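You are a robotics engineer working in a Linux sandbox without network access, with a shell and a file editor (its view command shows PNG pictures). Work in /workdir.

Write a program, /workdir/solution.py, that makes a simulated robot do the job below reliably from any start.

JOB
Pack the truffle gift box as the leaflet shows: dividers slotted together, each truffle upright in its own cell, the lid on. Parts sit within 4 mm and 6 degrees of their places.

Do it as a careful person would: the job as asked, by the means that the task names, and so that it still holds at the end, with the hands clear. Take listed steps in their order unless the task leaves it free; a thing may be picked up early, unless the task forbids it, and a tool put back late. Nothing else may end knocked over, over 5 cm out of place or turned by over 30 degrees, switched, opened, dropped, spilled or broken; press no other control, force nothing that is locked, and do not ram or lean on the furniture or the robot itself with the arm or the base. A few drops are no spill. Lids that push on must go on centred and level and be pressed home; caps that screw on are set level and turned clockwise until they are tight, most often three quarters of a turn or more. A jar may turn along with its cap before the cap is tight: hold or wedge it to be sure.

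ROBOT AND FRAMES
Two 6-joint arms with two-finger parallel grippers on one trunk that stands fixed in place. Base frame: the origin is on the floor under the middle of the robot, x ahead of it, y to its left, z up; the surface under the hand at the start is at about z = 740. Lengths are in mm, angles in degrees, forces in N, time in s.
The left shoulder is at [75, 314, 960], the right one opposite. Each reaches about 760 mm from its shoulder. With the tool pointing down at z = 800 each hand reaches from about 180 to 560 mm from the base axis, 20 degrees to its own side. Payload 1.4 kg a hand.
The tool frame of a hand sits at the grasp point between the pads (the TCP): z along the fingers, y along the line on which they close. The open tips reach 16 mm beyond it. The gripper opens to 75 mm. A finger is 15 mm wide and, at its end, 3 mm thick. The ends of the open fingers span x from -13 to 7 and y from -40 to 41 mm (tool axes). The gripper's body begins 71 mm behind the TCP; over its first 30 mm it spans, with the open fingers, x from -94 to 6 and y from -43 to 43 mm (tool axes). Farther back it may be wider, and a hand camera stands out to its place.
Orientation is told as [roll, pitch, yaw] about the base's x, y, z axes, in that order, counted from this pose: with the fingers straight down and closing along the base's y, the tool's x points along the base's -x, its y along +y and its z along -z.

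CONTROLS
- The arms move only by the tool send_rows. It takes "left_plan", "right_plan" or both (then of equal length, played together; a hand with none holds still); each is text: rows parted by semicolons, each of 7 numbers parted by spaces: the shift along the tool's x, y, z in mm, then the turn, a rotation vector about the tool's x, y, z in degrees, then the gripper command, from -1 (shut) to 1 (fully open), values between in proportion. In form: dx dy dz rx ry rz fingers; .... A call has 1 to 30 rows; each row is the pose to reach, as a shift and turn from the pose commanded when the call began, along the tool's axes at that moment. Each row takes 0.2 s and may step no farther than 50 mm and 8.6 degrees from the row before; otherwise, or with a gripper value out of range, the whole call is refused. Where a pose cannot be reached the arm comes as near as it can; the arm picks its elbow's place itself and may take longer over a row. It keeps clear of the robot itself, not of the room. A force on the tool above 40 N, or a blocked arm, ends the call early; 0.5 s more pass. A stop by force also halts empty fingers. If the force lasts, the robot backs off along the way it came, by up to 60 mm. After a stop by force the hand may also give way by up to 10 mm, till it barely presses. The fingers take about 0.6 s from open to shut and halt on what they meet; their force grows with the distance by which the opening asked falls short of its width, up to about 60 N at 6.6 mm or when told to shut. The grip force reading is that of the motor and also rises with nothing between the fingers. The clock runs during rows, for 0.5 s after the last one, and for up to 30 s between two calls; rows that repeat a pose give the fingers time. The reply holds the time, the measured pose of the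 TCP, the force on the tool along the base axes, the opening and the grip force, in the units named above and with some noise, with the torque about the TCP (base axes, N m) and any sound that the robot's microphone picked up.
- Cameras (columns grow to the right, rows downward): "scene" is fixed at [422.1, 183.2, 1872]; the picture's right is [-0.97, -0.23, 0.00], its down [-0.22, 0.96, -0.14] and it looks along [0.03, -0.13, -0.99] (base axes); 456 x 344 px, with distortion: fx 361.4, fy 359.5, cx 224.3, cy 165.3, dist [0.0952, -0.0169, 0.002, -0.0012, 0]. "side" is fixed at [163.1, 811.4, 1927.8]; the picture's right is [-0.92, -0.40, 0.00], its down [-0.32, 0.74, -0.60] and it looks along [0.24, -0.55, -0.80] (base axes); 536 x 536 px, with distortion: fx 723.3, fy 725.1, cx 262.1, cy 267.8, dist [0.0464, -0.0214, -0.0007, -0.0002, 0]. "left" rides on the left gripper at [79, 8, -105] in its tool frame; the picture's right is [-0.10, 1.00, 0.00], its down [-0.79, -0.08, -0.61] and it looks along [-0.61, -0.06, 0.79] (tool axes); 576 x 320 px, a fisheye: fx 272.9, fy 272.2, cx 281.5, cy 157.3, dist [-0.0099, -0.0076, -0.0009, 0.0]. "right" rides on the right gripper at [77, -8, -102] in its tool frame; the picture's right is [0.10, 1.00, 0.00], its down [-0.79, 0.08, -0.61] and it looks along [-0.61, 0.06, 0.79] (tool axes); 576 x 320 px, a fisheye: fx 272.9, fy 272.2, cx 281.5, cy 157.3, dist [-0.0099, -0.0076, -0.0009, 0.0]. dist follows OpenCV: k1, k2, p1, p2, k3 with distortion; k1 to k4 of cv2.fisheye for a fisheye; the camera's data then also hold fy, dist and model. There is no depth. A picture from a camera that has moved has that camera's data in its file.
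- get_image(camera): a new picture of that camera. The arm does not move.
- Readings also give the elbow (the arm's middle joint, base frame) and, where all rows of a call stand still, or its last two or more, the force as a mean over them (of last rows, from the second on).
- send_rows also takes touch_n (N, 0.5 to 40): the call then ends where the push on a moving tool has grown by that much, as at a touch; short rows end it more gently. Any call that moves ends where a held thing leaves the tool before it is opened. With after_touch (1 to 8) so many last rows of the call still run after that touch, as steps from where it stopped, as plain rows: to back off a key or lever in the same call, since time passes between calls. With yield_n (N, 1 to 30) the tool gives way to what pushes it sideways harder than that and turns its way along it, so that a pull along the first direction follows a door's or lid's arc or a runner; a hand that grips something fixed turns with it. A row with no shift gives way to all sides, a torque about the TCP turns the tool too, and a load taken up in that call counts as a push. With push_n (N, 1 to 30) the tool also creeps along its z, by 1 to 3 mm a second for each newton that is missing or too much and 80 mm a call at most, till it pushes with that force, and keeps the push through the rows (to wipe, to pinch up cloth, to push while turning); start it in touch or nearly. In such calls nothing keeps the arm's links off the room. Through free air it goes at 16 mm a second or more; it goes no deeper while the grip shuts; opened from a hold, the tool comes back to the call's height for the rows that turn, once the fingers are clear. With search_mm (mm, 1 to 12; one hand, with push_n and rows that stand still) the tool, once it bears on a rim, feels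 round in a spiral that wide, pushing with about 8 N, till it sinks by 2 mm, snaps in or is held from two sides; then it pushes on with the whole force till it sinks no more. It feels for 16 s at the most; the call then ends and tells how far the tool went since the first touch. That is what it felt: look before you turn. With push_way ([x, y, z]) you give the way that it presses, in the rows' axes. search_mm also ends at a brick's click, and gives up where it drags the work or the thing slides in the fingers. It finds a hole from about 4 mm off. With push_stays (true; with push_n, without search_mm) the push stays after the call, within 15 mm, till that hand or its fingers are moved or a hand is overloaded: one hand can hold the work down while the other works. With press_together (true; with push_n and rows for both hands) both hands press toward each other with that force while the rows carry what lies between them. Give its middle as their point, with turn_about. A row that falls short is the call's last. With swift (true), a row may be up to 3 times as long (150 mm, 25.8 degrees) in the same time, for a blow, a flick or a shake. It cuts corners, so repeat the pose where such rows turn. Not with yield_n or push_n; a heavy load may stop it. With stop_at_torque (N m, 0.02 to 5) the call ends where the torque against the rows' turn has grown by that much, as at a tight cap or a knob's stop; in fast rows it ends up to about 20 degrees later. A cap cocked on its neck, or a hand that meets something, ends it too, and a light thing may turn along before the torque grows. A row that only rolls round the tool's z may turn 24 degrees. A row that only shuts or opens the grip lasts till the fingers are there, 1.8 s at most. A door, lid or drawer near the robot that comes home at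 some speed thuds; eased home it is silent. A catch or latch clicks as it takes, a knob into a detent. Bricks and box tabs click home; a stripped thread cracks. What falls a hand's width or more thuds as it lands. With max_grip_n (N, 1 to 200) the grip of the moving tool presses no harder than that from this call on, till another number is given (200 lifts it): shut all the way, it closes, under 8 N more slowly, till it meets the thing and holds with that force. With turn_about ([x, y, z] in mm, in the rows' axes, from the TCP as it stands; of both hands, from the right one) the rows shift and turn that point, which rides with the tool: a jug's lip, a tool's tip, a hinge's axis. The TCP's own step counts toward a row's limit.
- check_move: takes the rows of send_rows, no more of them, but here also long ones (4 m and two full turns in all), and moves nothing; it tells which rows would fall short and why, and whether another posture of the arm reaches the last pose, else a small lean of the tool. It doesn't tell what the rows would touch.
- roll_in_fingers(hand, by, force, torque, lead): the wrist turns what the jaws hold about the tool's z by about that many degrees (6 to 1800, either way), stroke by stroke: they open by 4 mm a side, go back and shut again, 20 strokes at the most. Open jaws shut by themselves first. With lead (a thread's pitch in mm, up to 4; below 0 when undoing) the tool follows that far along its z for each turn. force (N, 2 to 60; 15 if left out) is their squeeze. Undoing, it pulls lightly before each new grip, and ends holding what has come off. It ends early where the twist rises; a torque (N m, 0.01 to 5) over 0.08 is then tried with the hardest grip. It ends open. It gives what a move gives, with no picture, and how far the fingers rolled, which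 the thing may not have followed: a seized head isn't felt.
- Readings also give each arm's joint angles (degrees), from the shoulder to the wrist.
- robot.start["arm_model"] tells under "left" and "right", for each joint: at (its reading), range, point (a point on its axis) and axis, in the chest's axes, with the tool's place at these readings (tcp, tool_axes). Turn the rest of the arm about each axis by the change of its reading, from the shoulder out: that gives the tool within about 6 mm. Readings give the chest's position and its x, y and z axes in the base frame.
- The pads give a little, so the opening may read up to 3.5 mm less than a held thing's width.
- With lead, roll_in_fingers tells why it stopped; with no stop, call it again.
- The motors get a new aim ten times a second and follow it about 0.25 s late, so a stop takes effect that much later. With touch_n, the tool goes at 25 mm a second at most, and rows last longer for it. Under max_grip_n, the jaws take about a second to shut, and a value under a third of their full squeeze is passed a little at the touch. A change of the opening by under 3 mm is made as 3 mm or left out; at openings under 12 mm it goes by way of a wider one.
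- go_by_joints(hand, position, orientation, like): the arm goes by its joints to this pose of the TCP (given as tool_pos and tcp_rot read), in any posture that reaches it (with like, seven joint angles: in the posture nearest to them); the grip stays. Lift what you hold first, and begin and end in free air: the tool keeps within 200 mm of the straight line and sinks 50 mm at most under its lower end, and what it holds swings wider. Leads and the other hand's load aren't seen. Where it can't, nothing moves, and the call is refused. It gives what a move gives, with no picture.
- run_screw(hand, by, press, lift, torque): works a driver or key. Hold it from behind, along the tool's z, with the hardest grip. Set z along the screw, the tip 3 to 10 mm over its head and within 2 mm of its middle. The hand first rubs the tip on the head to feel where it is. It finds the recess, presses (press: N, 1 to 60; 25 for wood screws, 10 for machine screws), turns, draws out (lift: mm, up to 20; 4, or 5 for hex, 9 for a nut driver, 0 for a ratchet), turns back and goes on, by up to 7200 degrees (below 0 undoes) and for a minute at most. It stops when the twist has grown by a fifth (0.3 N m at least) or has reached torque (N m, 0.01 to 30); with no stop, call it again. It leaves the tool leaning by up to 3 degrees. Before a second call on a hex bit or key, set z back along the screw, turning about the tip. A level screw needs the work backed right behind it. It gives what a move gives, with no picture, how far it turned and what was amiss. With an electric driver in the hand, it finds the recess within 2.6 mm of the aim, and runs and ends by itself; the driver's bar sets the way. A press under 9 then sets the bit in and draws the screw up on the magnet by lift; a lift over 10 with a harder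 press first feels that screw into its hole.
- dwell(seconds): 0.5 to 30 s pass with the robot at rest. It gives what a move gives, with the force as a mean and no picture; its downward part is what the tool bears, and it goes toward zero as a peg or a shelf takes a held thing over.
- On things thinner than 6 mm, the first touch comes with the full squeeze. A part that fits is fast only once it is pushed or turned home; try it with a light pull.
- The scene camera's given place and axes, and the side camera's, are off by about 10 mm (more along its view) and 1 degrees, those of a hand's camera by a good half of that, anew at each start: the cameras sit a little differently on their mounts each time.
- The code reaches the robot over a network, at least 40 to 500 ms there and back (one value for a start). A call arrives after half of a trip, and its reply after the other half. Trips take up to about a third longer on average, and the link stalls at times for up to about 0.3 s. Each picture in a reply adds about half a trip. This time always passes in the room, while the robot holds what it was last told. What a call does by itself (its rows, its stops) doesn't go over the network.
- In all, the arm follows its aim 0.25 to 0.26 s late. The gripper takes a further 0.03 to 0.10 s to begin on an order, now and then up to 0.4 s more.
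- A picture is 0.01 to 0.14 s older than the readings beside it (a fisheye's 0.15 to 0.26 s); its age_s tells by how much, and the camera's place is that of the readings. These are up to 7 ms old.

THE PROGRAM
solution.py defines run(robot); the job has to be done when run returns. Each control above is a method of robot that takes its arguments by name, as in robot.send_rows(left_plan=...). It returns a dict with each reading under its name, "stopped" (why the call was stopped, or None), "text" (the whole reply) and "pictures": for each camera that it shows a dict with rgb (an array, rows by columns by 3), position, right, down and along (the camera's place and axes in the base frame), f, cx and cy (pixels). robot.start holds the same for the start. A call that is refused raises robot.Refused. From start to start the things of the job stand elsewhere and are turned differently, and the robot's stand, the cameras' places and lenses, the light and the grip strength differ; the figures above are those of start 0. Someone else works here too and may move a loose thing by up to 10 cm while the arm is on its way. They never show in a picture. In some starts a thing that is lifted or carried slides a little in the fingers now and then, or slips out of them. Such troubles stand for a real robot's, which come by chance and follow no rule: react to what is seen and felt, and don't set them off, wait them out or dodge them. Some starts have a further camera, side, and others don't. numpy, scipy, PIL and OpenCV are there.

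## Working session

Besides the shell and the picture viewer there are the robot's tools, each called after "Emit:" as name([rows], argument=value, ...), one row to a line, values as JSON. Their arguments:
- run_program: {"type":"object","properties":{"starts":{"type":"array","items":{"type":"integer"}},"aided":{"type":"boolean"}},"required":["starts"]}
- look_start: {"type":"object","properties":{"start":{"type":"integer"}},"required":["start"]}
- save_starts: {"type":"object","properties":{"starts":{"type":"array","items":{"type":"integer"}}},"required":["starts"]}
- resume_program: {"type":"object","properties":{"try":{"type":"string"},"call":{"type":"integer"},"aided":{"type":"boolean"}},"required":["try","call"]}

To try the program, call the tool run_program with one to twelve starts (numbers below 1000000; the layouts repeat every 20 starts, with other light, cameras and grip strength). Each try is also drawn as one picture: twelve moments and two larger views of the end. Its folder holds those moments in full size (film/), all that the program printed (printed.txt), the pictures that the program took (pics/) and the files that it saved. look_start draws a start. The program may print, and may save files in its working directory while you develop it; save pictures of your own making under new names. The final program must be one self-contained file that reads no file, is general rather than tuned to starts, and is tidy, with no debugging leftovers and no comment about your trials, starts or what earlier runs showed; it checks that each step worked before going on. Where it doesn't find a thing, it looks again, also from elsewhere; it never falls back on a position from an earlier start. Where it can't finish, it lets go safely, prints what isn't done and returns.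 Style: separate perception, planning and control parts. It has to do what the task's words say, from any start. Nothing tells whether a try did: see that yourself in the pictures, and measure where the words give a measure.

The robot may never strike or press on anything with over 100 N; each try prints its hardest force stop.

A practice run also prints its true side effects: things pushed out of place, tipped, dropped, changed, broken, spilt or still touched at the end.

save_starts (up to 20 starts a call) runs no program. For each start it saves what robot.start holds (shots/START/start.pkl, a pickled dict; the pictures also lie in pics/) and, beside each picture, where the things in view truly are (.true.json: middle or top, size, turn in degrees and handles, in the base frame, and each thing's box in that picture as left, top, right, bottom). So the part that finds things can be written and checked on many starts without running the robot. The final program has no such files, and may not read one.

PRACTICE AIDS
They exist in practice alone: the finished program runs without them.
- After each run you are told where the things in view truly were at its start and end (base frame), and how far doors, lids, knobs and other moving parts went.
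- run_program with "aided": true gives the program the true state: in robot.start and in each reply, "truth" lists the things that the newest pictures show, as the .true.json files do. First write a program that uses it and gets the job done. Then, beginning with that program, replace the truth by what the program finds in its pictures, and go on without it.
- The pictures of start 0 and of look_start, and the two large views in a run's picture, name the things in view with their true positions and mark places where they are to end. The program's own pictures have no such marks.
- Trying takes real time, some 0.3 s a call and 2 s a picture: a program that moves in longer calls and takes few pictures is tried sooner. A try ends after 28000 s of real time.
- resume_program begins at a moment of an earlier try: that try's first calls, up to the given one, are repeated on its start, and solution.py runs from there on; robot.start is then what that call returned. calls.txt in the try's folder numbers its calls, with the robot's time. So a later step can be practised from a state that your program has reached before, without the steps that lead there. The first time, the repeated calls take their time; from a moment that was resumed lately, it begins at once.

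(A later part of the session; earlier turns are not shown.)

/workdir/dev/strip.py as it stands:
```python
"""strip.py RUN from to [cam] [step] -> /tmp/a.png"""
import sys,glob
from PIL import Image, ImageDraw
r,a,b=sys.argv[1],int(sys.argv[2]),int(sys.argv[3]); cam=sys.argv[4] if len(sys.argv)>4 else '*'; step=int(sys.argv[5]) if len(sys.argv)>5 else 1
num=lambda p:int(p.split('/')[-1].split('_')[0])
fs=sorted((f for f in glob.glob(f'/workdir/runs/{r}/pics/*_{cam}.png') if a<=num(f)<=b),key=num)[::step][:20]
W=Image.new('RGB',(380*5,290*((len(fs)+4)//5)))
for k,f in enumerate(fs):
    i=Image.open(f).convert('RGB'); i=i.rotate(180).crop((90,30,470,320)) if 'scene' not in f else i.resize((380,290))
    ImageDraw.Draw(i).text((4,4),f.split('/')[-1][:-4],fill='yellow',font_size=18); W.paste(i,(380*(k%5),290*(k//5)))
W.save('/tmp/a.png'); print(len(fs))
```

View /tmp/b.png

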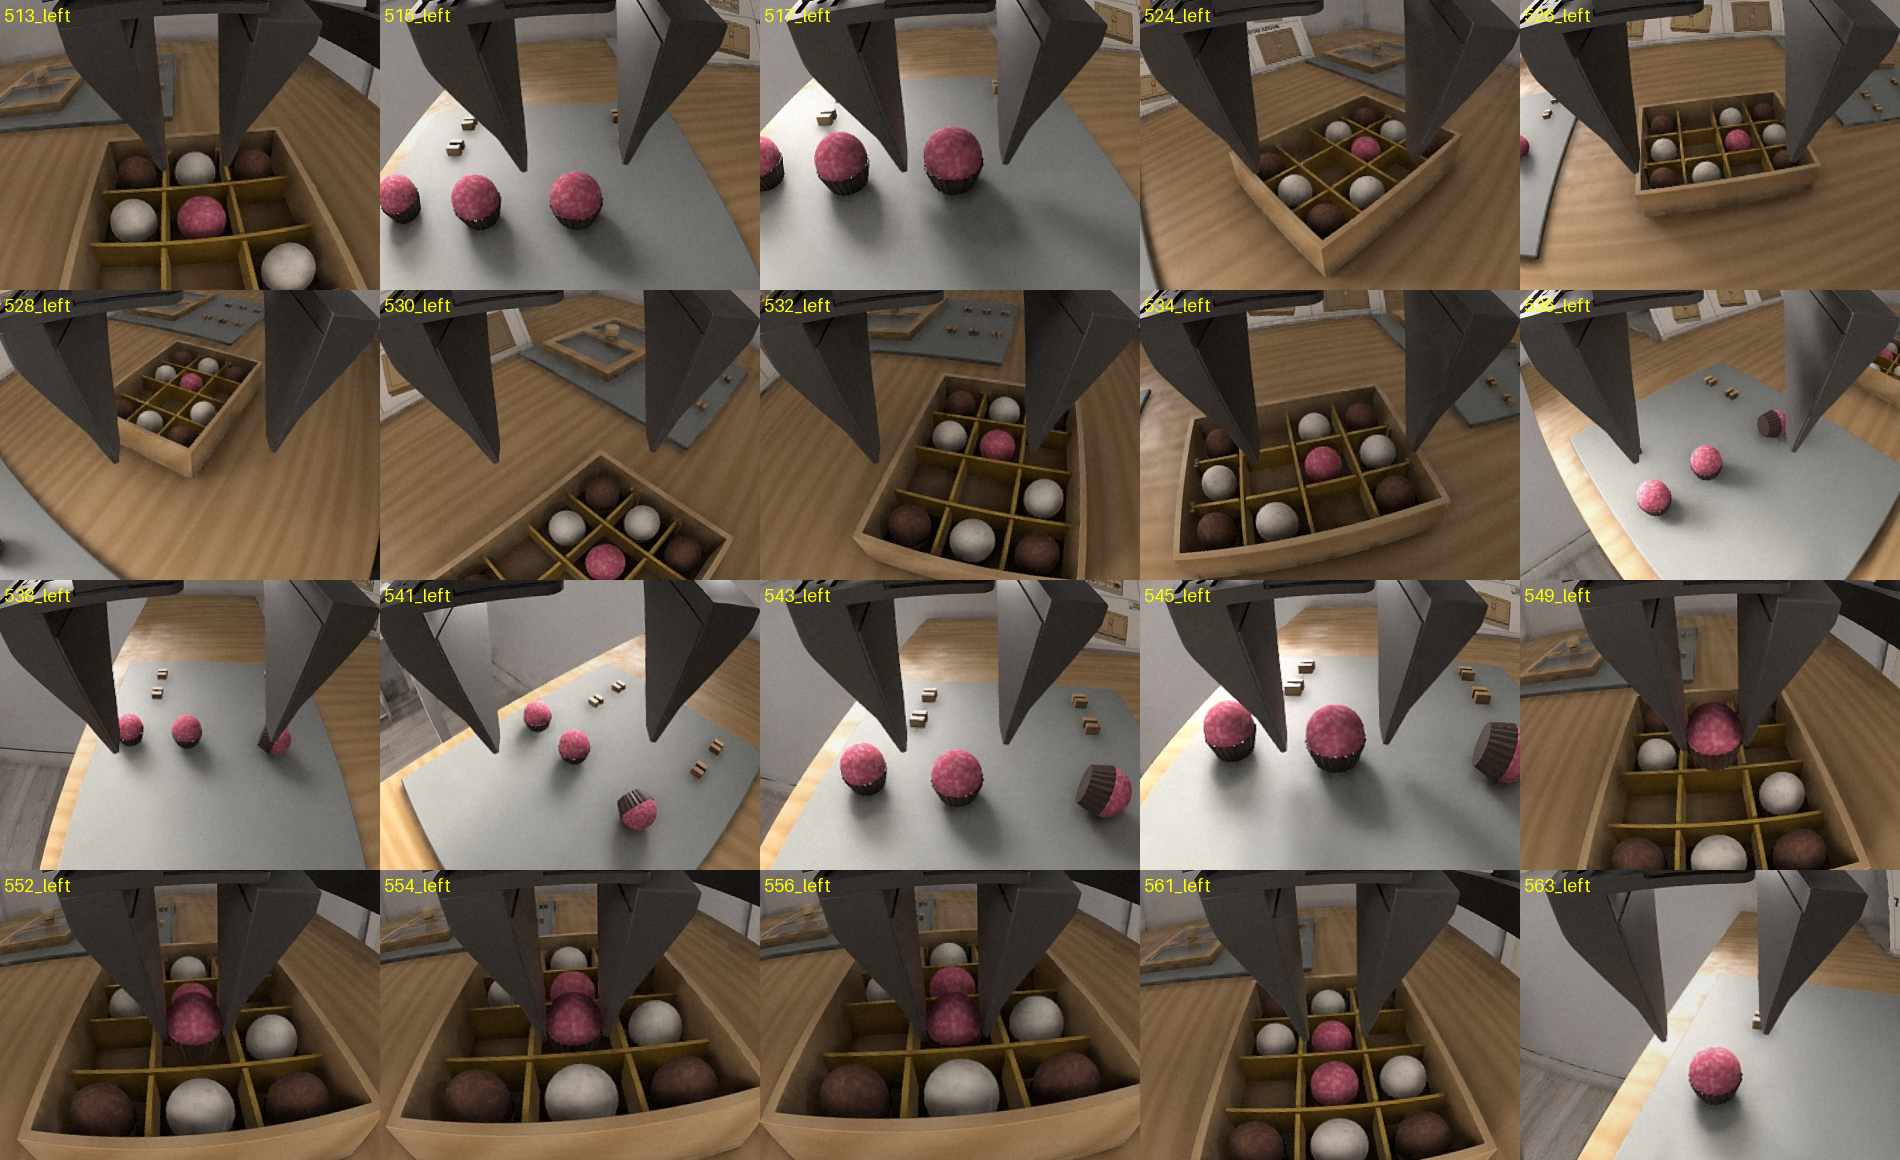

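View /tmp/a.png

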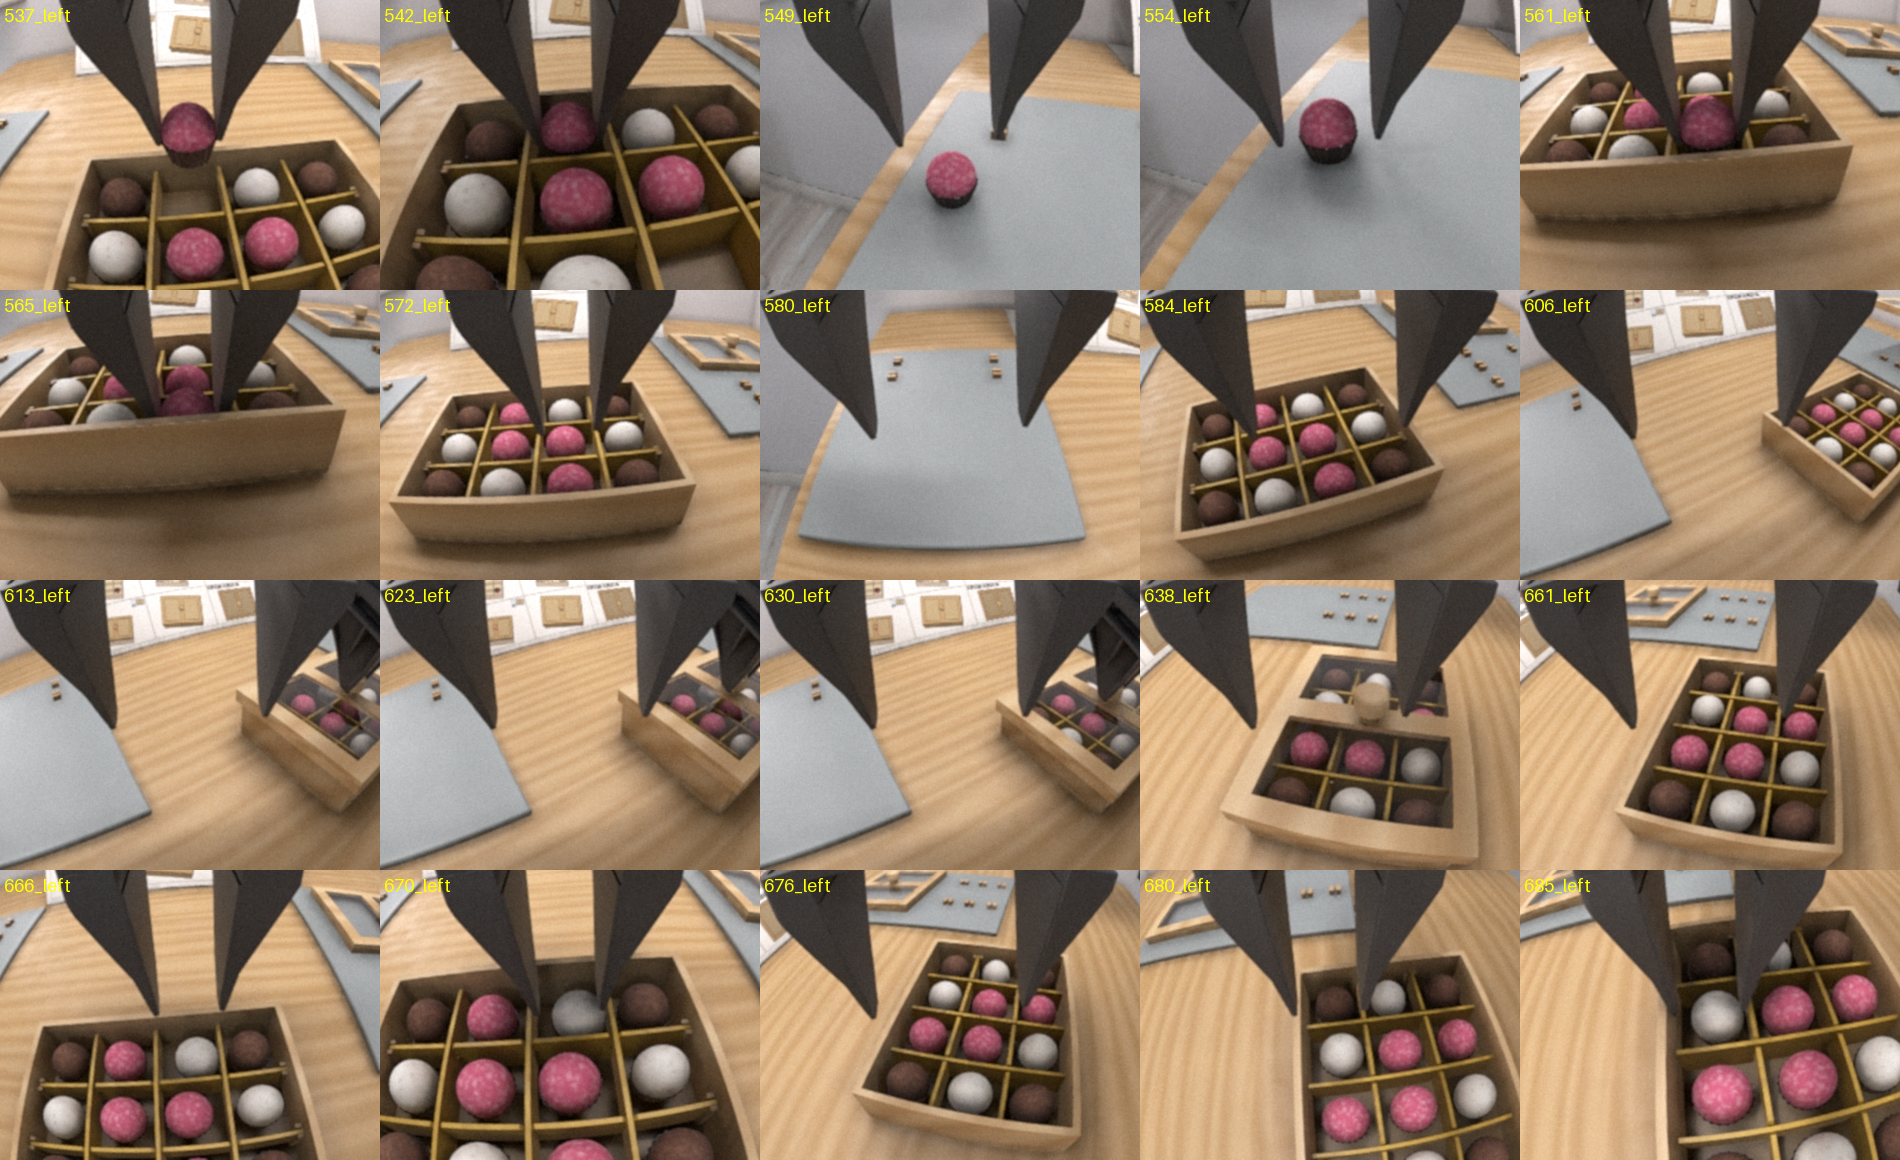

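```bash
cd /workdir && python dev/strip.py 061_start6020 576 612 left; sed -n 1,150p src/50_survey.py | grep -v "^ *note("; grep -n "class Truffle" -A62 src/25_shapes.py | cut -d- -f2-; grep -n "TOPPLED" -A3 src/25_shapes.py
```

```text
14


FLAVOURS = ("carob", "coconut", "raspberry")
GRID_STEP = 2.5

# Colours against the trays' grey, as the logarithms of red over green, blue over green, and green.
MATERIALS = {"carob": (0.33, -0.18, -0.75), "coconut": (0.05, -0.04, 0.05), "raspberry": (0.62, 0.17, -0.55),
             "cup": (0.18, -0.13, -1.45), "pale wood": (0.2, -0.26, -0.35), "wood": (0.28, -0.45, -0.45),
             "gold": (0.28, -1.0, -0.55)}
CUP = list(MATERIALS).index("cup")


def directions(count):
    """Unit vectors, spread evenly all round."""
    z = 1 - (2 * np.arange(count) + 1) / count
    angles = np.arange(count) * np.pi * (3 - np.sqrt(5))
    return np.stack([np.sqrt(1 - z * z) * np.cos(angles), np.sqrt(1 - z * z) * np.sin(angles), z], 1)


ALL_ROUND = directions(400)


def level_grid(half_length, half_width, z):
    steps = [np.arange(-half, half, GRID_STEP) for half in (half_length, half_width)]
    return np.stack(np.meshgrid(*steps, [z]), -1)[:, :, 0]


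def within(points, size, margin=0.0):
    return np.all(np.abs(points[..., :2]) < size[:2] + margin, -1)


def tray_grid(margin):
    """Points on a tray and on the table round it, in the tray's frame."""
    grid = level_grid(*TRAY_SIZE[:2] + margin, 0.0)
    grid[within(grid, TRAY_SIZE), 2] = TRAY_SIZE[2]
    return grid


def clear_of(points, site, other, size, margin):
    """Of these points in the site's frame, those that lie outside the other site."""
    return points[~within(apply(inverse(other.pose) @ site.pose, points), size, margin)]


def tray_colour(views):
    """The tray's own colour: the commonest tint on it, which neither shadows, glare nor the things on it shift."""
    colours = np.vstack([colours[shown] for colours, shown in (view.sample(tray_grid(-5)[::6, ::6]) for view in views)])
    colours = colours[colours.max(1) < 245] + 1
    if len(colours) < 20:
        return views[0].grey
    tints = np.log(colours / colours[:, 1:2])
    alike = np.array([np.linalg.norm(tints - tint, axis=1) < 0.06 for tint in tints])
    plain = alike[alike.sum(1).argmax()]
    return np.exp(np.median(tints[plain], 0)) * np.median(colours[plain, 1])


def materials(view, points):
    """For each point, 1 for the material that its colour is nearest to; all 0 where it doesn't show."""
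    colours, shown = view.sample(points)
    red, green, blue = np.moveaxis(np.log(colours / view.grey + 0.03), -1, 0)
    away = np.stack([red - green, blue - green, green], -1)[..., None, :] - list(MATERIALS.values())
    return np.eye(len(MATERIALS))[np.linalg.norm(away * (1, 1, 0.12), axis=-1).argmin(-1)] * shown[..., None]


def flavour(site, views, truffle):
    """A truffle's kind by its colour; None if mostly something else shows there. Cups often look like carob."""
    points, votes = apply(truffle.place, Truffle.CENTRE) + TRUFFLE_RADIUS * ALL_ROUND, 0.0
    for view in views:
        eye = view.pose[:3, 3]
        facing = (unit(eye - points) * ALL_ROUND).sum(1)
        votes += (facing * (facing > 0.35) * ~site.hides(points, eye, truffle)) @ materials(view, points)
    best = (votes[:len(FLAVOURS)] * (0.4, 1, 1)).argmax()
    return FLAVOURS[best] if votes[:CUP + 1].sum() > 0.5 * votes.sum() and votes[best] > 8 else None


def add_truffle(site, views, place, spread, least, least_toppled):
    """Adds a truffle to the site's list if one shows near this place, with at least that share of its outline.

    It is taken to stand, unless a toppled one fits clearly better.
    """
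    truffle = Thing("truffle", TRUFFLE, place)
    support = site.fit(truffle, views, (spread, spread, 1))
    truffle.kind = flavour(site, views, truffle)
    if not truffle.kind:
        return False
    guesses = [Thing(truffle.kind, shape, truffle.place) for shape in TOPPLED if support < 0.92]
    supports = [site.fit(guess, views) for guess in guesses]
    if max(supports, default=0) > support + 0.05:
        truffle, support, least = guesses[np.argmax(supports)], max(supports), least_toppled
    if support > least:
        site.things.append(truffle)
    return support > least


def truffle_scores(site, views, feet):
    """How much the views look as if a truffle were on each of these points, 0 to 1: by its ball, or by that and its cup."""
    total, count = 0.0, 0.0
    for view in views:
        eye, T = view.pose[:3, 3], inverse(view.pose)
        ball = [part[:, 3:-2] for part in Truffle.rims(feet + Truffle.CENTRE, eye, 18)]
        points, tangents = map(np.hstack, zip(ball, Truffle.cups(feet, eye, 5)))
        at, normals = view.outline(apply(T, points), rotate(T, tangents))
        crowns = feet + Truffle.CENTRE + (0, 0, 8)
        telling = view.telling(at) * ~site.hides(crowns, eye)[:, None]
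        sweet = ~materials(view, crowns)[:, CUP + 1:].any(1, keepdims=True)
        total += view.edge_response(at, normals, False, 2) * (telling > 0) * sweet
        count += telling
    least = min(1.6, 0.7 * len(views))
    return np.max([total[:, :n].mean(1) / np.maximum(count[:, :n].mean(1), least) for n in (ball[0].shape[1], None)], 0)


def find_truffles(site, views, feet, least):
    """Adds to the site's list the truffles that stand or lie on any of these points."""
    scores = np.concatenate([truffle_scores(site, views, part) for part in np.array_split(feet, 14)])
    for _ in range(30):
        best = scores.argmax()
        if scores[best] < 0.3:
            break
        found = add_truffle(site, views, pose(feet[best]), 2, least, 0.8)
        scores[np.linalg.norm(feet - feet[best], axis=1) < TRUFFLE_RADIUS * (1.7 if found else 0.7)] = 0


def survey_tray(tray, views, box, lid):
    """Lists the dividers and the truffles on the tray and next to it.

    The tray's rim alone may leave a view some pixels off, so the things first found serve to align the views anew.
    """
    grey = tray_colour(views)
    for _ in range(2):
        for view in views:
            view.grey = grey
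            if tray.truffles:
                tray.align(view)
        tray.things = []
        find_dividers(tray, views)
        feet = clear_of(clear_of(tray_grid(40).reshape(-1, 3), tray, box, BOX_SIZE, 5), tray, lid, LID_SIZE, 5)
        for card in tray.things:
            feet = feet[~within(apply(inverse(card.place), feet), np.array([card.shape.half + 5, TRUFFLE_RADIUS - 2]))]
        find_truffles(tray, views, feet, 0.6)
        if not tray.truffles:
            break


def survey_box(box, views, trays):
    """Lists anew the truffles in the box's cells, on top of them, and on the table round the box."""
    box.things = [thing for thing in box.things if thing not in box.truffles or any(in_cell(thing, cell) for cell in CELLS)]
    feet = level_grid(*BOX_SIZE[:2] + (170, 110), 0.0).reshape(-1, 3)
    for site, size, margin in [(box, BOX_SIZE, 10)] + [(tray, TRAY_SIZE, 0) for tray in trays]:
200:class Truffle(Shape):
    """A ball in a cup, with its top along the axis. However it lies, its frame stays level under the ball's middle."""

    CENTRE = np.array([0, 0, TRUFFLE_MIDDLE])

    def __init__(self, axis=UP):
        self.axis = axis
        self.stance = pose(self.CENTRE, rot(unit(np.cross(UP, axis)) * np.degrees(np.arccos(axis[2])))) @ pose(-self.CENTRE)
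        super().__init__(Edges(), [block(x, y, 0, 2 * TRUFFLE_MIDDLE) for x, y in ((14, 7), (11, 11), (7, 14))])

    @staticmethod
    def rims(centres, eye, count):
        """Points and tangents round the outlines of balls, lowest point first."""
        ray = centres[..., None, :] - eye
        share = TRUFFLE_RADIUS / np.linalg.norm(ray, axis=-1, keepdims=True)
        across = unit(np.cross(ray, [0.01, 0.02, 1]))
        down = np.cross(unit(ray), across)
        angles = np.linspace(0, 2 * np.pi, count, endpoint=False)[:, None]
        outward = np.cos(angles) * down + np.sin(angles) * across
        points = centres[..., None, :] - ray * share ** 2 + outward * TRUFFLE_RADIUS * np.sqrt(1 - share ** 2)
        return points, np.cross(unit(ray), outward)

    @staticmethod
    def cups(feet, eye, count):
        """Points and tangents along the near side of standing cups, at their feet and at their rims."""
        angles = np.arctan2(*(eye - feet).T[1::-1])[:, None] + np.linspace(-1, 1, count)
        outward = np.stack([np.cos(angles), np.sin(angles), 0 * angles], -1)
        points = feet[:, None] + np.hstack([CUP_FOOT * outward, CUP_RIM * outward + (0, 0, CUP_HEIGHT)])
        return points, np.cross(UP, np.hstack([outward, outward]))

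    def outline(self, eye):
        return self._upright_outline(apply(inverse(self.stance), eye)).moved(self.stance)

    def _upright_outline(self, eye):
        ball = Edges(*self.rims(self.CENTRE, eye, 44))
        edges = ball[ball.points[:, 2] > TRUFFLE_MIDDLE - 1]
        flare = (CUP_RIM - CUP_FOOT) / CUP_HEIGHT
        steepness = (CUP_FOOT + flare * eye[2]) / max(np.hypot(*eye[:2]), 1e-6)
        if abs(steepness) > 0.8:
            return edges
        angles = np.arctan2(eye[1], eye[0]) + np.linspace(-1, 1, 11) * np.arccos(steepness)
        outward = np.stack([np.cos(angles), np.sin(angles), 0 * angles], 1)
        along = np.cross(UP, outward)
        foot, rim = CUP_FOOT * outward, CUP_RIM * outward + (0, 0, CUP_HEIGHT)
        bottom = Edges(foot, along, outward).moved(turn(z=0 if eye[2] > 0 else 180))
        edges += bottom + Edges(rim, along, UP)[1:-1]
        return sum((Edges.line([foot[k], rim[k]], 2.5, outward[k]) for k in (0, -1)), edges)

    def hides(self, points, eye):
        ray = points - eye
        along = np.clip(((self.CENTRE - eye) * ray).sum(1) / (ray * ray).sum(1), 0, 1)
        return np.linalg.norm(eye + along[:, None] * ray - self.CENTRE, axis=1) < TRUFFLE_RADIUS - 0.2


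TRAY, BOX, LID, LID_FRAME, TRUFFLE = Tray(), Box(), Lid(), Lid(see_through=True), Truffle()
AIR = Shape(Edges(), [])   # for a site that shows nothing: there the hand goes by its readings
TOPPLED = [Truffle(rot([0, 0, yaw]) @ rot([0, 75, 0]) @ UP) for yaw in range(0, 360, 15)]
LONG_DIVIDER = Divider(166.0, (-CELL, 0.0, CELL), slots_up=True)
SHORT_DIVIDER = Divider(122.0, (-CELL / 2, CELL / 2), slots_up=False)
LONG_SEATED, SHORT_SEATED = Seated(LONG_DIVIDER), Seated(SHORT_DIVIDER)
CELLS = [pose((u * CELL, v * CELL, BOX_WALL)) for u in (-1.5, -0.5, 0.5, 1.5) for v in (-1, 0, 1)]
UPRIGHT = {"long divider": LONG_DIVIDER, "short divider": SHORT_DIVIDER}
SEATED = {"long divider": LONG_SEATED, "short divider": SHORT_SEATED}
256:TOPPLED = [Truffle(rot([0, 0, yaw]) @ rot([0, 75, 0]) @ UP) for yaw in range(0, 360, 15)]
257-LONG_DIVIDER = Divider(166.0, (-CELL, 0.0, CELL), slots_up=True)
258-SHORT_DIVIDER = Divider(122.0, (-CELL / 2, CELL / 2), slots_up=False)
259-LONG_SEATED, SHORT_SEATED = Seated(LONG_DIVIDER), Seated(SHORT_DIVIDER)
```

View /tmp/a.png

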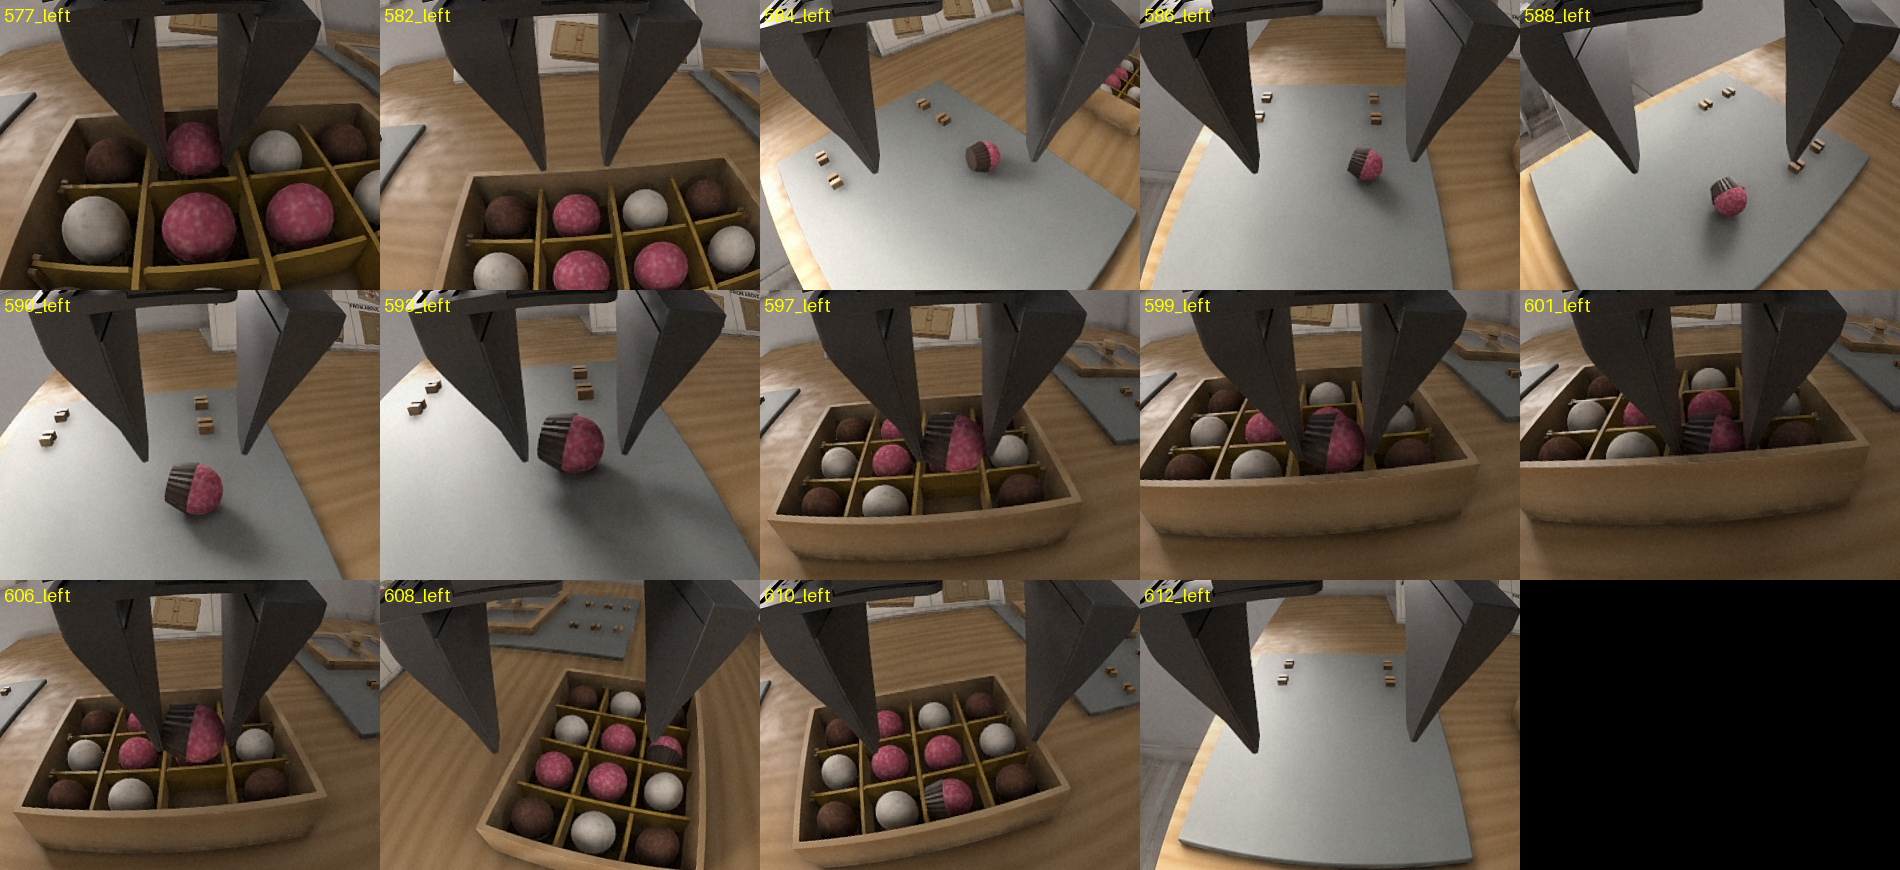

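```bash
cd /workdir && cat src/45_eye.py | grep -v "^ *note("; sed -n 1,108p src/35_fit.py; ls runs/061_start6020/pics | head -8; cat runs/061_start6020/pics/584_left.json
```

```text
class Thing:
    """A loose part; place is its pose on the site where it stands, held that in the tool frame."""

    def __init__(self, kind, shape, place):
        self.kind, self.shape, self.place = kind, shape, place
        self.held = self.source = None


class Site:
    """A tray, the box or the lid, with the things that stand on or in it."""

    def __init__(self, name, shape):
        self.name, self.shape, self.things = name, shape, []
        self.pose = self.last_seen = self.home = None
        self.surveys = 0

    def take_hint(self, found):
        """Takes a rough new pose, unless it only confirms the old one or lies farther off than anything gets pushed."""
        if self.pose is None:
            self.pose = found
        elif self.shape is not LID and self.last_seen is not None and apart(self.last_seen, found) > 160:
            return
        elif apart(self.pose, found) > 25 or abs(wrap(heading(self.pose) - heading(found), 180)) > 6:
            self.pose = facing(found, heading(self.pose))

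    def distance(self, thing):
        """How far ahead of the robot the thing stands."""
        return (self.pose @ thing.place)[0, 3]

    def parts(self, without=None):
        return [(thing.shape, thing.place) for thing in self.things if thing is not without]

    @property
    def truffles(self):
        return [thing for thing in self.things if isinstance(thing.shape, Truffle)]

    def hides(self, points, eye, without=None):
        return np.any([shape.hides(apply(inverse(T), points), apply(inverse(T), eye))
                       for shape, T in [(self.shape, np.eye(4))] + self.parts(without)], 0)

    def sights(self, view, eye, placer, others):
        """The edges by which the site is found. Loose cards only hide others: their places are less sure."""
        parts, sights = [(self.shape, np.eye(4))] + self.parts(), []
        for channel in {view.suited_to(shape): None for shape, _ in parts if not isinstance(shape, Divider)}:
            own = [part for part in parts if view.suited_to(part[0]) is channel]
            rest = [part for part in parts if view.suited_to(part[0]) is not channel]
            sights.append((channel, visible_edges(own, eye, rest + list(others)), placer))
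        return sights

    def align(self, view):
        """Corrects the view's pose by all that is listed on the site."""
        back = inverse(view.pose)
        sights = self.sights(view, view.pose[:3, 3], lambda x: back @ twist(x), [])
        fit = Fit(sights, (3, 3, 2.5, 0.5, 0.5, 1), slack=1.75).search(draws=1000)
        view.pose = inverse(back @ twist(fit.x))

    def fit(self, thing, views, spread=(2, 2, 1)):
        """Fits the thing's place to the views; returns how much of its outline they confirm.

        The spread is (along, across, turn). A card may also lean; its top is what counts.
        """
        others = self.parts(thing) + [(self.shape, np.eye(4))]
        top, free = shift(z=CARD_HEIGHT - 4), np.eye(6)[[0, 1, 5, 3]]
        spread = np.array([*spread, 2.0]) * ((1, 1, 0.001, 0.001) if isinstance(thing.shape, Truffle) else 1)

        def placed(x):
            return thing.place @ top @ twist(x @ free) @ inverse(top)

        def prepared(x):
            T = placed(x)
            sights = [(view.suited_to(thing.shape),
                       visible_edges([(thing.shape, T)], view.pose[:3, 3], others).moved(inverse(T)),
                       lambda x, back=inverse(view.pose): back @ placed(x)) for view in views]
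            return Fit(sights, spread, x, slack=1.3)

        fit = prepared(np.zeros(4))
        fit = fit.search(draws=600, finalists=3) if max(spread) > 2 else fit.refine((4, 3))
        fit = prepared(fit.x).refine((3, 2))
        if fit.support > 0.4:
            thing.place = thing.place @ planar(fit.x)
        return fit.support


# How far a look may correct (the site's shift, its turn, the hand's height, its lean).
NEAR, FAR, UNKNOWN = (4, 1.5, 2.5, 0.7), (35, 10, 4, 1), (18, 4, 5, 3.5)


class Eye:
    """The camera on one hand. What it sees of a site also corrects that hand's height and lean."""

    def __init__(self, robot, arm):
        self.robot, self.arm = robot, arm
        first = View(robot.start["pictures"][arm.hand])
        self.mount = self.told_mount = inverse(arm.read_pose) @ first.pose
        self.grey = first.grey

    def picture(self):
        view = View(self.robot.get_image(camera=self.arm.hand)["pictures"][self.arm.hand])
        self.arm.read_pose = view.pose @ inverse(self.told_mount)
        return view

    def fit_mount(self, shots):
        """Finds how the camera sits from pictures of the fingers, (view, opening) each."""
        back = inverse(self.mount)
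        fit = Fit([(view, finger_edges(opening), lambda x: twist(x) @ back) for view, opening in shots],
                  (4, 4, 8, 0.6, 0.6, 0.6)).search()
        if fit.support > 0.7:
            self.mount = inverse(twist(fit.x) @ back)
        return fit.support > 0.7

    def view(self):
        """A picture with the gripper left out, posed in the tool frame."""
        view = self.picture()
        for hull in hand_hulls(self.arm.opening):
            view.hide(apply(inverse(self.mount), hull), 3)
        view.pose = self.mount
        return view

    def look(self, site, spreads=(NEAR, FAR), covers=(), keep=True, least=0.42):
        """Takes a picture and finds the site in it; returns the view, posed in the site's frame, or None.

        covers lists what else hides a part of the site, as (shape, pose in the site's frame).
        A hand that presses on something is bent: then don't keep the corrections.
        """
        view = self.view()
        hand, back, start, load = self.arm.pose, inverse(self.mount), site.pose, self.arm.load

        def change(x):
            return x[..., 3:] @ np.eye(6)[[2, 3, 4]]

        def placer(x):
            return back @ inverse(displaced(hand, change(x))) @ start @ planar(x)

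        def prepared(x, spread):
            camera = inverse(placer(x))
            others = list(covers) + ([(load.shape, camera @ back @ load.held)] if load else [])
            return Fit(site.sights(view, camera[:3, 3], placer, others), np.array(spread)[[0, 0, 1, 2, 3, 3]],
                       x, slack=1.75 if site.shape is TRAY else 1.0)

        best = None
        for spread in spreads:
            x = prepared(np.zeros(6), spread).search(draws=int(np.clip(250 * spread[0], 800, 9000))).x
            fit = prepared(x, spread).refine((3, 2))
            if best is None or fit.support > best.support + 0.03:
                best = fit
            if best.support > 0.7 and np.all(np.abs(best.x) < 2.2 * best.spread):
                break
        if best.support < least and site.shape is not AIR:
            return None
        view.pose, view.grey = inverse(placer(best.x)), self.grey
        if keep:
            site.pose = site.last_seen = start @ planar(best.x)
            self.arm.correct(change(best.x))
        return view

    def hand_in(self, view):
        """The tool's pose in the frame that the view is posed in."""
        return view.pose @ inverse(self.mount)

    def in_hand(self, view, shape, guess, *spreads):
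        """The pose of the held thing in the tool frame, or None if it isn't there."""
        start = inverse(self.mount) @ guess
        edges = visible_edges([(shape, np.eye(4))], inverse(start)[:3, 3])
        best = None
        for spread in spreads:
            fit = Fit([(view, edges, lambda x: start @ twist(x))], spread).search(draws=500 * spread[0], finalists=12)
            if best is None or fit.support > best.support + 0.05:
                best = fit
            if best.support > 0.75:
                break
        return guess @ twist(best.x) if best.support > 0.45 else None

    def card_in_hand(self, view, shape, guess):
        """The same for a card, which shows edge on: where its gold ends tells how it lies lengthwise."""
        offsets, width = np.arange(-16, 20, 0.25), 12
        line = apply(inverse(self.mount) @ guess, np.outer(offsets - shape.half, (1, 0, 0)))
        at = view.pixels(line)
        gold = np.convolve(view.golden.colours(at)[:, 0] - DULL, np.ones(width) / width, "same")
        rise = (np.roll(gold, -width // 2) - np.roll(gold, width // 2)) * view.shows(at)
        end = width + rise[width:-width].argmax()
        level = np.median(gold[end:])
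        if level < 15:
            return None
        return guess @ shift(offsets[end]) if rise[end] > 0.55 * level else guess

    def learn(self, site, sightings):
        """Fits the arm's errors to sightings of the site: (pose read, the site's pose in the tool frame) each."""
        arm, start = self.arm, site.pose

        def misfit(x):
            arm.set_errors(x[:3], x[3:6])
            hands = [arm.true_pose(read) for read, _ in sightings]
            seen = [start @ planar(x[6:]) @ inverse(relative) for _, relative in sightings]
            drift = np.mean([hand[:3, 3] - read[:3, 3] for hand, (read, _) in zip(hands, sightings)], 0)
            return np.concatenate([difference(a, b) / (1, 1, 1.5, 0.3, 0.3, 0.3) for a, b in zip(hands, seen)]
                                  + [x[:3] / 4, drift / (1, 1, 10)])

        x = least_squares(misfit, np.zeros(9), x_scale=(1, 1, 1, 3, 3, 3, 3, 3, 1), ftol=1e-4).x
        worst = np.abs(misfit(x)).max()
        site.pose = start @ planar(x[6:])
        return worst < 4


class Fit:
    """Fits parameters so that modelled edges fall on the edges in pictures.

    A sight is (view, edges, placer): placer(x) gives the edges' pose in the
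    view's camera frame. spread holds the prior standard deviations of x round zero;
    slack is how many pixels the model itself may be off.
    """

    def __init__(self, sights, spread, x=None, slack=1.0):
        self.sights = [sight for sight in sights if len(sight[1])]
        self.spread, self.slack = np.asarray(spread, float), slack
        self.x = np.zeros(len(self.spread)) if x is None else x
        self.shown = self.matched = [np.zeros(0, bool) for _ in self.sights]

    def _outlines(self, x, stride=1):
        outlines = []
        for view, edges, placer in self.sights:
            T = placer(x)
            outlines.append(view.outline(apply(T, edges.points[::stride]), rotate(T, edges.tangents[::stride])))
        return outlines

    def _jacobian(self, at, normals):
        nudged = self.x + 0.01 * np.eye(len(self.x))
        pixels = np.concatenate([view.pixels(apply(placer(nudged), edges.points))
                                 for view, edges, placer in self.sights], 1)
        return ((pixels - at) * normals).sum(2).T / 0.01

    def _scores(self, xs, blur, stride):
        if len(xs) > 1500:
            return np.concatenate([self._scores(half, blur, stride) for half in np.array_split(xs, 2)])
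        responses = [view.edge_response(at, normals, edges.signed[::stride], blur)
                     for (view, edges, _), (at, normals) in zip(self.sights, self._outlines(xs, stride))]
        return np.concatenate(responses, -1).mean(-1) - 0.002 * ((xs / self.spread) ** 2).sum(-1)

    def search(self, draws=2000, blurs=(12, 8, 4, 2), finalists=6):
        """Finds the parameters from afar: random draws that narrow in, then a fit of the best."""
        if not self.sights:
            return self
        random = np.random.default_rng(0)
        stride = max(1, sum(len(edges) for _, edges, _ in self.sights) // 130)
        xs = random.normal(size=(draws, len(self.x))) * self.spread * 1.2
        xs[0] = self.x
        at, normals = (np.vstack(part) for part in zip(*self._outlines(self.x)))
        jacobian = self._jacobian(at, normals)
        stiffness = jacobian.T @ jacobian / len(at)
        for blur in blurs:
            best = self._distinct(xs, self._scores(xs, blur, stride), stiffness, blur / 3, 40)
            steps = np.linalg.inv(stiffness * 9 / blur ** 2 + np.diag(6 / self.spread ** 2))
            xs = np.repeat(best, 30, 0)
            xs = np.vstack([best, xs + random.normal(size=xs.shape) @ np.linalg.cholesky(steps).T])
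        results = []
        for x in [self.x, *self._distinct(xs, self._scores(xs, blurs[-1], stride), stiffness, 2.5, finalists)]:
            self.x = x
            self.refine((5, 3, 2))
            results.append((self.weights.sum() - 0.5 * ((self.x / self.spread) ** 2).sum(), self.x))
        self.x = max(results, key=lambda result: result[0])[1]
        return self.refine((2, 2))

    @staticmethod
    def _distinct(xs, scores, stiffness, gap, count):
        """The best of xs that lie at least gap pixels from each other."""
        xs, chosen = xs[np.argsort(-scores)], []
        while len(xs) and len(chosen) < count:
            chosen.append(xs[0])
            away = xs - xs[0]
            xs = xs[((away @ stiffness) * away).sum(1) > gap ** 2]
        return np.array(chosen)

    def refine(self, reaches=(6, 4, 2.5, 2)):
        for reach in reaches if self.sights else ():
            self._step(max(reach, 2 * self.slack))
        return self

    def _step(self, reach):
        outlines = self._outlines(self.x)
        self.shown = [view.telling(at) for (view, _, _), (at, _) in zip(self.sights, outlines)]
        found = [view.edges_near(at, normals, edges.signed, reach)
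                 for (view, edges, _), (at, normals) in zip(self.sights, outlines)]
        at, normals = (np.vstack(part) for part in zip(*outlines))
        offsets, strengths = (np.vstack(part) for part in zip(*found))
        clear = strengths ** 2 / (strengths ** 2 + 0.04 ** 2) * (np.concatenate(self.shown)[:, None] > 0)
        jacobian = self._jacobian(at, normals)
        prior = np.diag(self.spread ** -2.0)
        step = np.zeros(len(self.x))
        rows = np.arange(len(at))
        for width in np.geomspace(0.6 * reach, max(0.25 * reach, 0.8 * self.slack), 5):
            misses = offsets - (jacobian @ step)[:, None]
            weights = clear / (1 + (misses / width) ** 2) ** 2
            chosen = weights.argmax(1)
            weight = weights[rows, chosen] / max(width, 1.0) ** 2
            information = jacobian.T @ (jacobian * weight[:, None]) + prior
            step = np.linalg.solve(information, jacobian.T @ (weight * offsets[rows, chosen]) - prior @ self.x)
        self.x = self.x + step
        self.weights = weights[rows, chosen]
        good = (np.abs(offsets[rows, chosen] - jacobian @ step) < self.slack) & (clear[rows, chosen] > 0.2)
        self.matched = np.split(good, np.cumsum([len(s) for s in self.shown])[:-1])

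    @property
    def support(self):
        """The share of the visible model edges that the pictures confirm."""
        return sum(m.sum() for m in self.matched) / max(10, sum(s.sum() for s in self.shown))

    @property
    def quality(self):
        """How clear and close the matched edges are, over all modelled ones, 0 to 1."""
        return self.weights.mean() if self.sights else 0.0
000_left.json
000_left.png
000_right.json
000_right.png
000_scene.json
000_scene.png
000_side.json
000_side.png
{"position": [326.4, 439.5, 958.7], "right": [0.7166, 0.6926, 0.0822], "down": [0.4092, -0.5131, 0.7545], "along": [0.5648, -0.5071, -0.6511], "f": 272.9, "cx": 281.5, "cy": 157.3, "fy": 272.2, "dist": [-0.0099, -0.0076, -0.0009, 0.0], "model": "fisheye", "age_s": 0.211}
```

```bash
cd /workdir && sed -n 1,171p src/30_view.py; sed -n 1,20p src/25_shapes.py
```

```text
# ======================================================================
# Perception
# ======================================================================

DULL = 100.0


def warmth(colours):
    """Near 0 for grey things, about 0.2 for wood, more for gold card."""
    return (colours[..., 0] - colours[..., 2]) / (colours.sum(-1) + 30)


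def yellowness(colours):
    """Below 0 for pink, near 0 for grey, about 0.12 for wood and 0.25 for gold card."""
    return (colours[..., 1] - colours[..., 2]) / (colours.sum(-1) + 30)


def goldness(colours):
    """About 0.1 more for gold card than for wood or grey, even where it glares."""
    return colours @ (-1, 2, -1) / (colours.sum(-1) + 80)


class View:
    """One picture with its lens; points are given in the camera's frame."""

    BINS = 24

    def __init__(self, picture):
        self.rgb = np.asarray(picture["rgb"])
        self.height, self.width = self.rgb.shape[:2]
        self.focal = np.array([picture["f"], picture.get("fy", picture["f"])])
        self.centre = np.array([picture["cx"], picture["cy"]])
        self.dist = np.concatenate([np.asarray(picture.get("dist", []), float), np.zeros(5)])
        self.fisheye = picture.get("model") == "fisheye"
        axes = np.array([picture["right"], picture["down"], picture["along"]]).T
        self.pose = pose(picture["position"], Rotation.from_matrix(axes).as_matrix())
        self.image = cv2.GaussianBlur(self.rgb.astype(np.float32), (0, 0), 0.6)
        self.free = np.zeros(self.rgb.shape[:2], np.uint8)
        self.free[3:-3, 3:-3] = 1
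        if self.fisheye:
            rows, columns = np.mgrid[:self.height, :self.width]
            self.free[np.hypot(columns - self.centre[0], rows - self.centre[1]) > 1.02 * self.focal[0]] = 0
        self.burnt = cv2.erode(self.rgb.min(2), np.ones((5, 5), np.uint8)) > 235
        self.grey = np.full(3, 125.0)
        self._responses = {}

    def _shaded(self, levels):
        view = copy.copy(self)
        view.image, view._responses = np.repeat(levels[..., None], 3, 2).astype(np.float32), {}
        return view

    @cached_property
    def tinted(self):
        """The same view with grey things bright, and wood and glare dark, whatever the light."""
        glare = np.maximum(self.image[..., 0] - 205, 0)
        return self._shaded(np.clip(170 - 450 * warmth(self.image) - 1.5 * glare, 20, 230))

    @cached_property
    def golden(self):
        """The same view with gold card bright and all else dark."""
        gold = goldness(cv2.GaussianBlur(self.image, (0, 0), 0.5))
        return self._shaded(np.clip(DULL + 1200 * (gold - np.median(gold[self.free > 0])), DULL, 230))

    def suited_to(self, shape):
        return self.tinted if shape is TRAY else self.golden if isinstance(shape, Divider) else self

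    def _distort(self, x, y):
        k = self.dist
        r2 = x * x + y * y
        if self.fisheye:
            gain = 1 + r2 * (k[0] + r2 * (k[1] + r2 * (k[2] + r2 * k[3])))
            return x * gain, y * gain
        r2 = np.minimum(r2, 1.5)
        gain = 1 + r2 * (k[0] + r2 * (k[1] + r2 * k[4]))
        return (x * gain + 2 * k[2] * x * y + k[3] * (r2 + 2 * x * x),
                y * gain + k[2] * (r2 + 2 * y * y) + 2 * k[3] * x * y)

    def pixels(self, points):
        x, y, z = points[..., 0], points[..., 1], points[..., 2]
        if self.fisheye:
            r = np.maximum(np.hypot(x, y), 1e-6)
            scale = np.minimum(np.arctan2(r, z), 1.6) / r
        else:
            scale = 1 / np.maximum(z, 1.0)
        return np.stack(self._distort(x * scale, y * scale), -1) * self.focal + self.centre

    def outline(self, points, tangents):
        """The pixels of edge points and the edges' normals in the picture."""
        at = self.pixels(points)
        along = unit(self.pixels(points + 0.5 * tangents) - at)
        return at, np.stack([-along[..., 1], along[..., 0]], -1)

    def _indices(self, at):
        return (np.clip(np.rint(at[..., 1]).astype(int), 0, self.height - 1),
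                np.clip(np.rint(at[..., 0]).astype(int), 0, self.width - 1))

    def shows(self, at):
        return self.free[self._indices(at)] > 0

    def telling(self, at):
        """How much it counts if no edge is found at each place: less where the picture is burnt out."""
        return self.shows(at) * (1 - 0.6 * self.burnt[self._indices(at)])

    def hide(self, corners, margin):
        """Leaves the convex hull of these points out of all later searches."""
        hull = cv2.convexHull(np.rint(self.pixels(corners)).astype(np.int32))
        cv2.fillConvexPoly(self.free, hull, 0)
        cv2.polylines(self.free, [hull], True, 0, 2 * margin + 1)
        self._responses = {}

    def colours(self, at):
        count = at.size // 2
        rows = np.resize(at.astype(np.float32), (count // 256 + 1, 256, 2))
        found = cv2.remap(self.image, rows, None, cv2.INTER_LINEAR, borderMode=cv2.BORDER_REPLICATE)
        return found.reshape(-1, 3)[:count].reshape(at.shape[:-1] + (3,))

    def sample(self, points):
        """The colours at points of the frame that the view is posed in, and whether they show."""
        at = self.pixels(apply(inverse(self.pose), points))
        return self.colours(at), self.shows(at)

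    def edge_response(self, at, normals, signed, blur):
        """How clearly an edge with this normal passes within some pixels of each place, 0 to 1."""
        if blur not in self._responses:
            self._responses[blur] = self._response_maps(blur)
        maps, rows, columns = self._responses[blur], *self._indices(at)
        if blur > 3:
            rows, columns = rows // 2, columns // 2
        bins = np.rint(np.arctan2(normals[..., 1], normals[..., 0]) * self.BINS / (2 * np.pi)).astype(int)
        reverse = maps[(bins + self.BINS // 2) % self.BINS, rows, columns]
        return np.maximum(maps[bins % self.BINS, rows, columns], np.where(signed, 0.3, 1.0) * reverse) / 255

    def _response_maps(self, blur):
        """One map of bytes for each direction."""
        if 0 not in self._responses:
            smooth = cv2.GaussianBlur(self.image, (0, 0), 0.7)
            level = cv2.GaussianBlur(smooth.mean(2), (0, 0), 2)[..., None] + 25
            gx = cv2.Sobel(smooth, -1, 1, 0, scale=1 / 8) / level
            gy = cv2.Sobel(smooth, -1, 0, 1, scale=1 / 8) / level
            xx, xy, yy = (gx * gx).sum(2), (gx * gy).sum(2), (gy * gy).sum(2)
            strength = (xx + yy) / (xx + yy + 0.045 ** 2) * self.free
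            direction = 0.5 * np.arctan2(2 * xy, xx - yy)
            direction += np.pi * (gx.sum(2) * np.cos(direction) + gy.sum(2) * np.sin(direction) < 0)
            angles = np.arange(self.BINS, dtype=np.float32) * np.float32(2 * np.pi / self.BINS)
            self._responses[0] = np.array([np.uint8(255 * strength * np.exp(16 * (np.cos(direction - angle) - 1)) + 0.5)
                                           for angle in angles])
        maps = self._responses[0]
        if blur > 3:
            quarters = [maps[:, i:i + self.height - 1:2, j:j + self.width - 1:2] for i in (0, 1) for j in (0, 1)]
            maps, blur = np.pad(np.maximum.reduce(quarters), ((0, 0), (0, 1), (0, 1))), blur // 2
        disc = cv2.getStructuringElement(cv2.MORPH_ELLIPSE, (2 * (blur // 2) + 1,) * 2)
        return np.array([cv2.GaussianBlur(cv2.dilate(m, disc), (0, 0), 0.6 * blur) for m in maps])

    def edges_near(self, at, normals, signed, reach, count=4):
        """The offsets along the normals and the strengths of the clearest edges within reach."""
        steps = np.arange(-reach - 1.5, reach + 1.6, 0.5)
        line = at[:, None] + steps[:, None] * normals[:, None]
        along = np.stack([normals[:, 1], -normals[:, 0]], -1)[:, None]
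        profile = sum(self.colours(line + d * along) for d in (-1.5, -0.5, 0.5, 1.5)) / 4
        rise = profile[:, 4:] + profile[:, 3:-1] - profile[:, 1:-3] - profile[:, :-4]
        slope = np.linalg.norm(rise, axis=2) / (3 * (profile.mean((1, 2))[:, None] + 25))
        before, here, after = slope[:, :-2], slope[:, 1:-1], slope[:, 2:]
        peak = (here > before) & (here >= after) & self.shows(line[:, 3:-3])
        peak &= ~signed[:, None] | (rise[:, 1:-1] @ (0.45, 0.45, 0.1) > 0)
        offsets = steps[3:-3] + 0.25 * (after - before) / np.maximum(2 * here - before - after, 1e-9)
        strength = np.where(peak, here, 0.0)
        best = np.argsort(-strength, 1)[:, :count]
        strength = np.take_along_axis(strength, best, 1)
        return np.where(strength > 0, np.take_along_axis(offsets, best, 1), 0.0), strength


# ======================================================================
# The things of the job, each in its own frame: origin under its middle, x along it
# ======================================================================

TABLE_Z = 740.0
TRAY_SIZE = np.array([154.8, 124.6, 8.0])       # half length, half width, height
BOX_SIZE = np.array([88.5, 67.5, 39.0])
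BOX_WALL = 5.0
RIB_TOP = 27.0
CELL = 42.0
LID_SIZE = np.array([93.4, 72.7, 13.5])
LID_SKIRT = 9.0
KNOB_RADIUS, KNOB_FOOT, KNOB_TOP = 11.8, 22.0, 36.0
CARD_HEIGHT, CARD_THICKNESS = 22.0, 2.0
STEEPEST = 56.0                                # a card that leans farther lies: no finger gets behind its top
GOLD_BLOOM = 0.6                               # how much thicker a card looks in pictures
TRUFFLE_RADIUS, TRUFFLE_MIDDLE = 14.8, 15.2
CUP_FOOT, CUP_RIM, CUP_HEIGHT = 11.0, 14.5, 13.0
```

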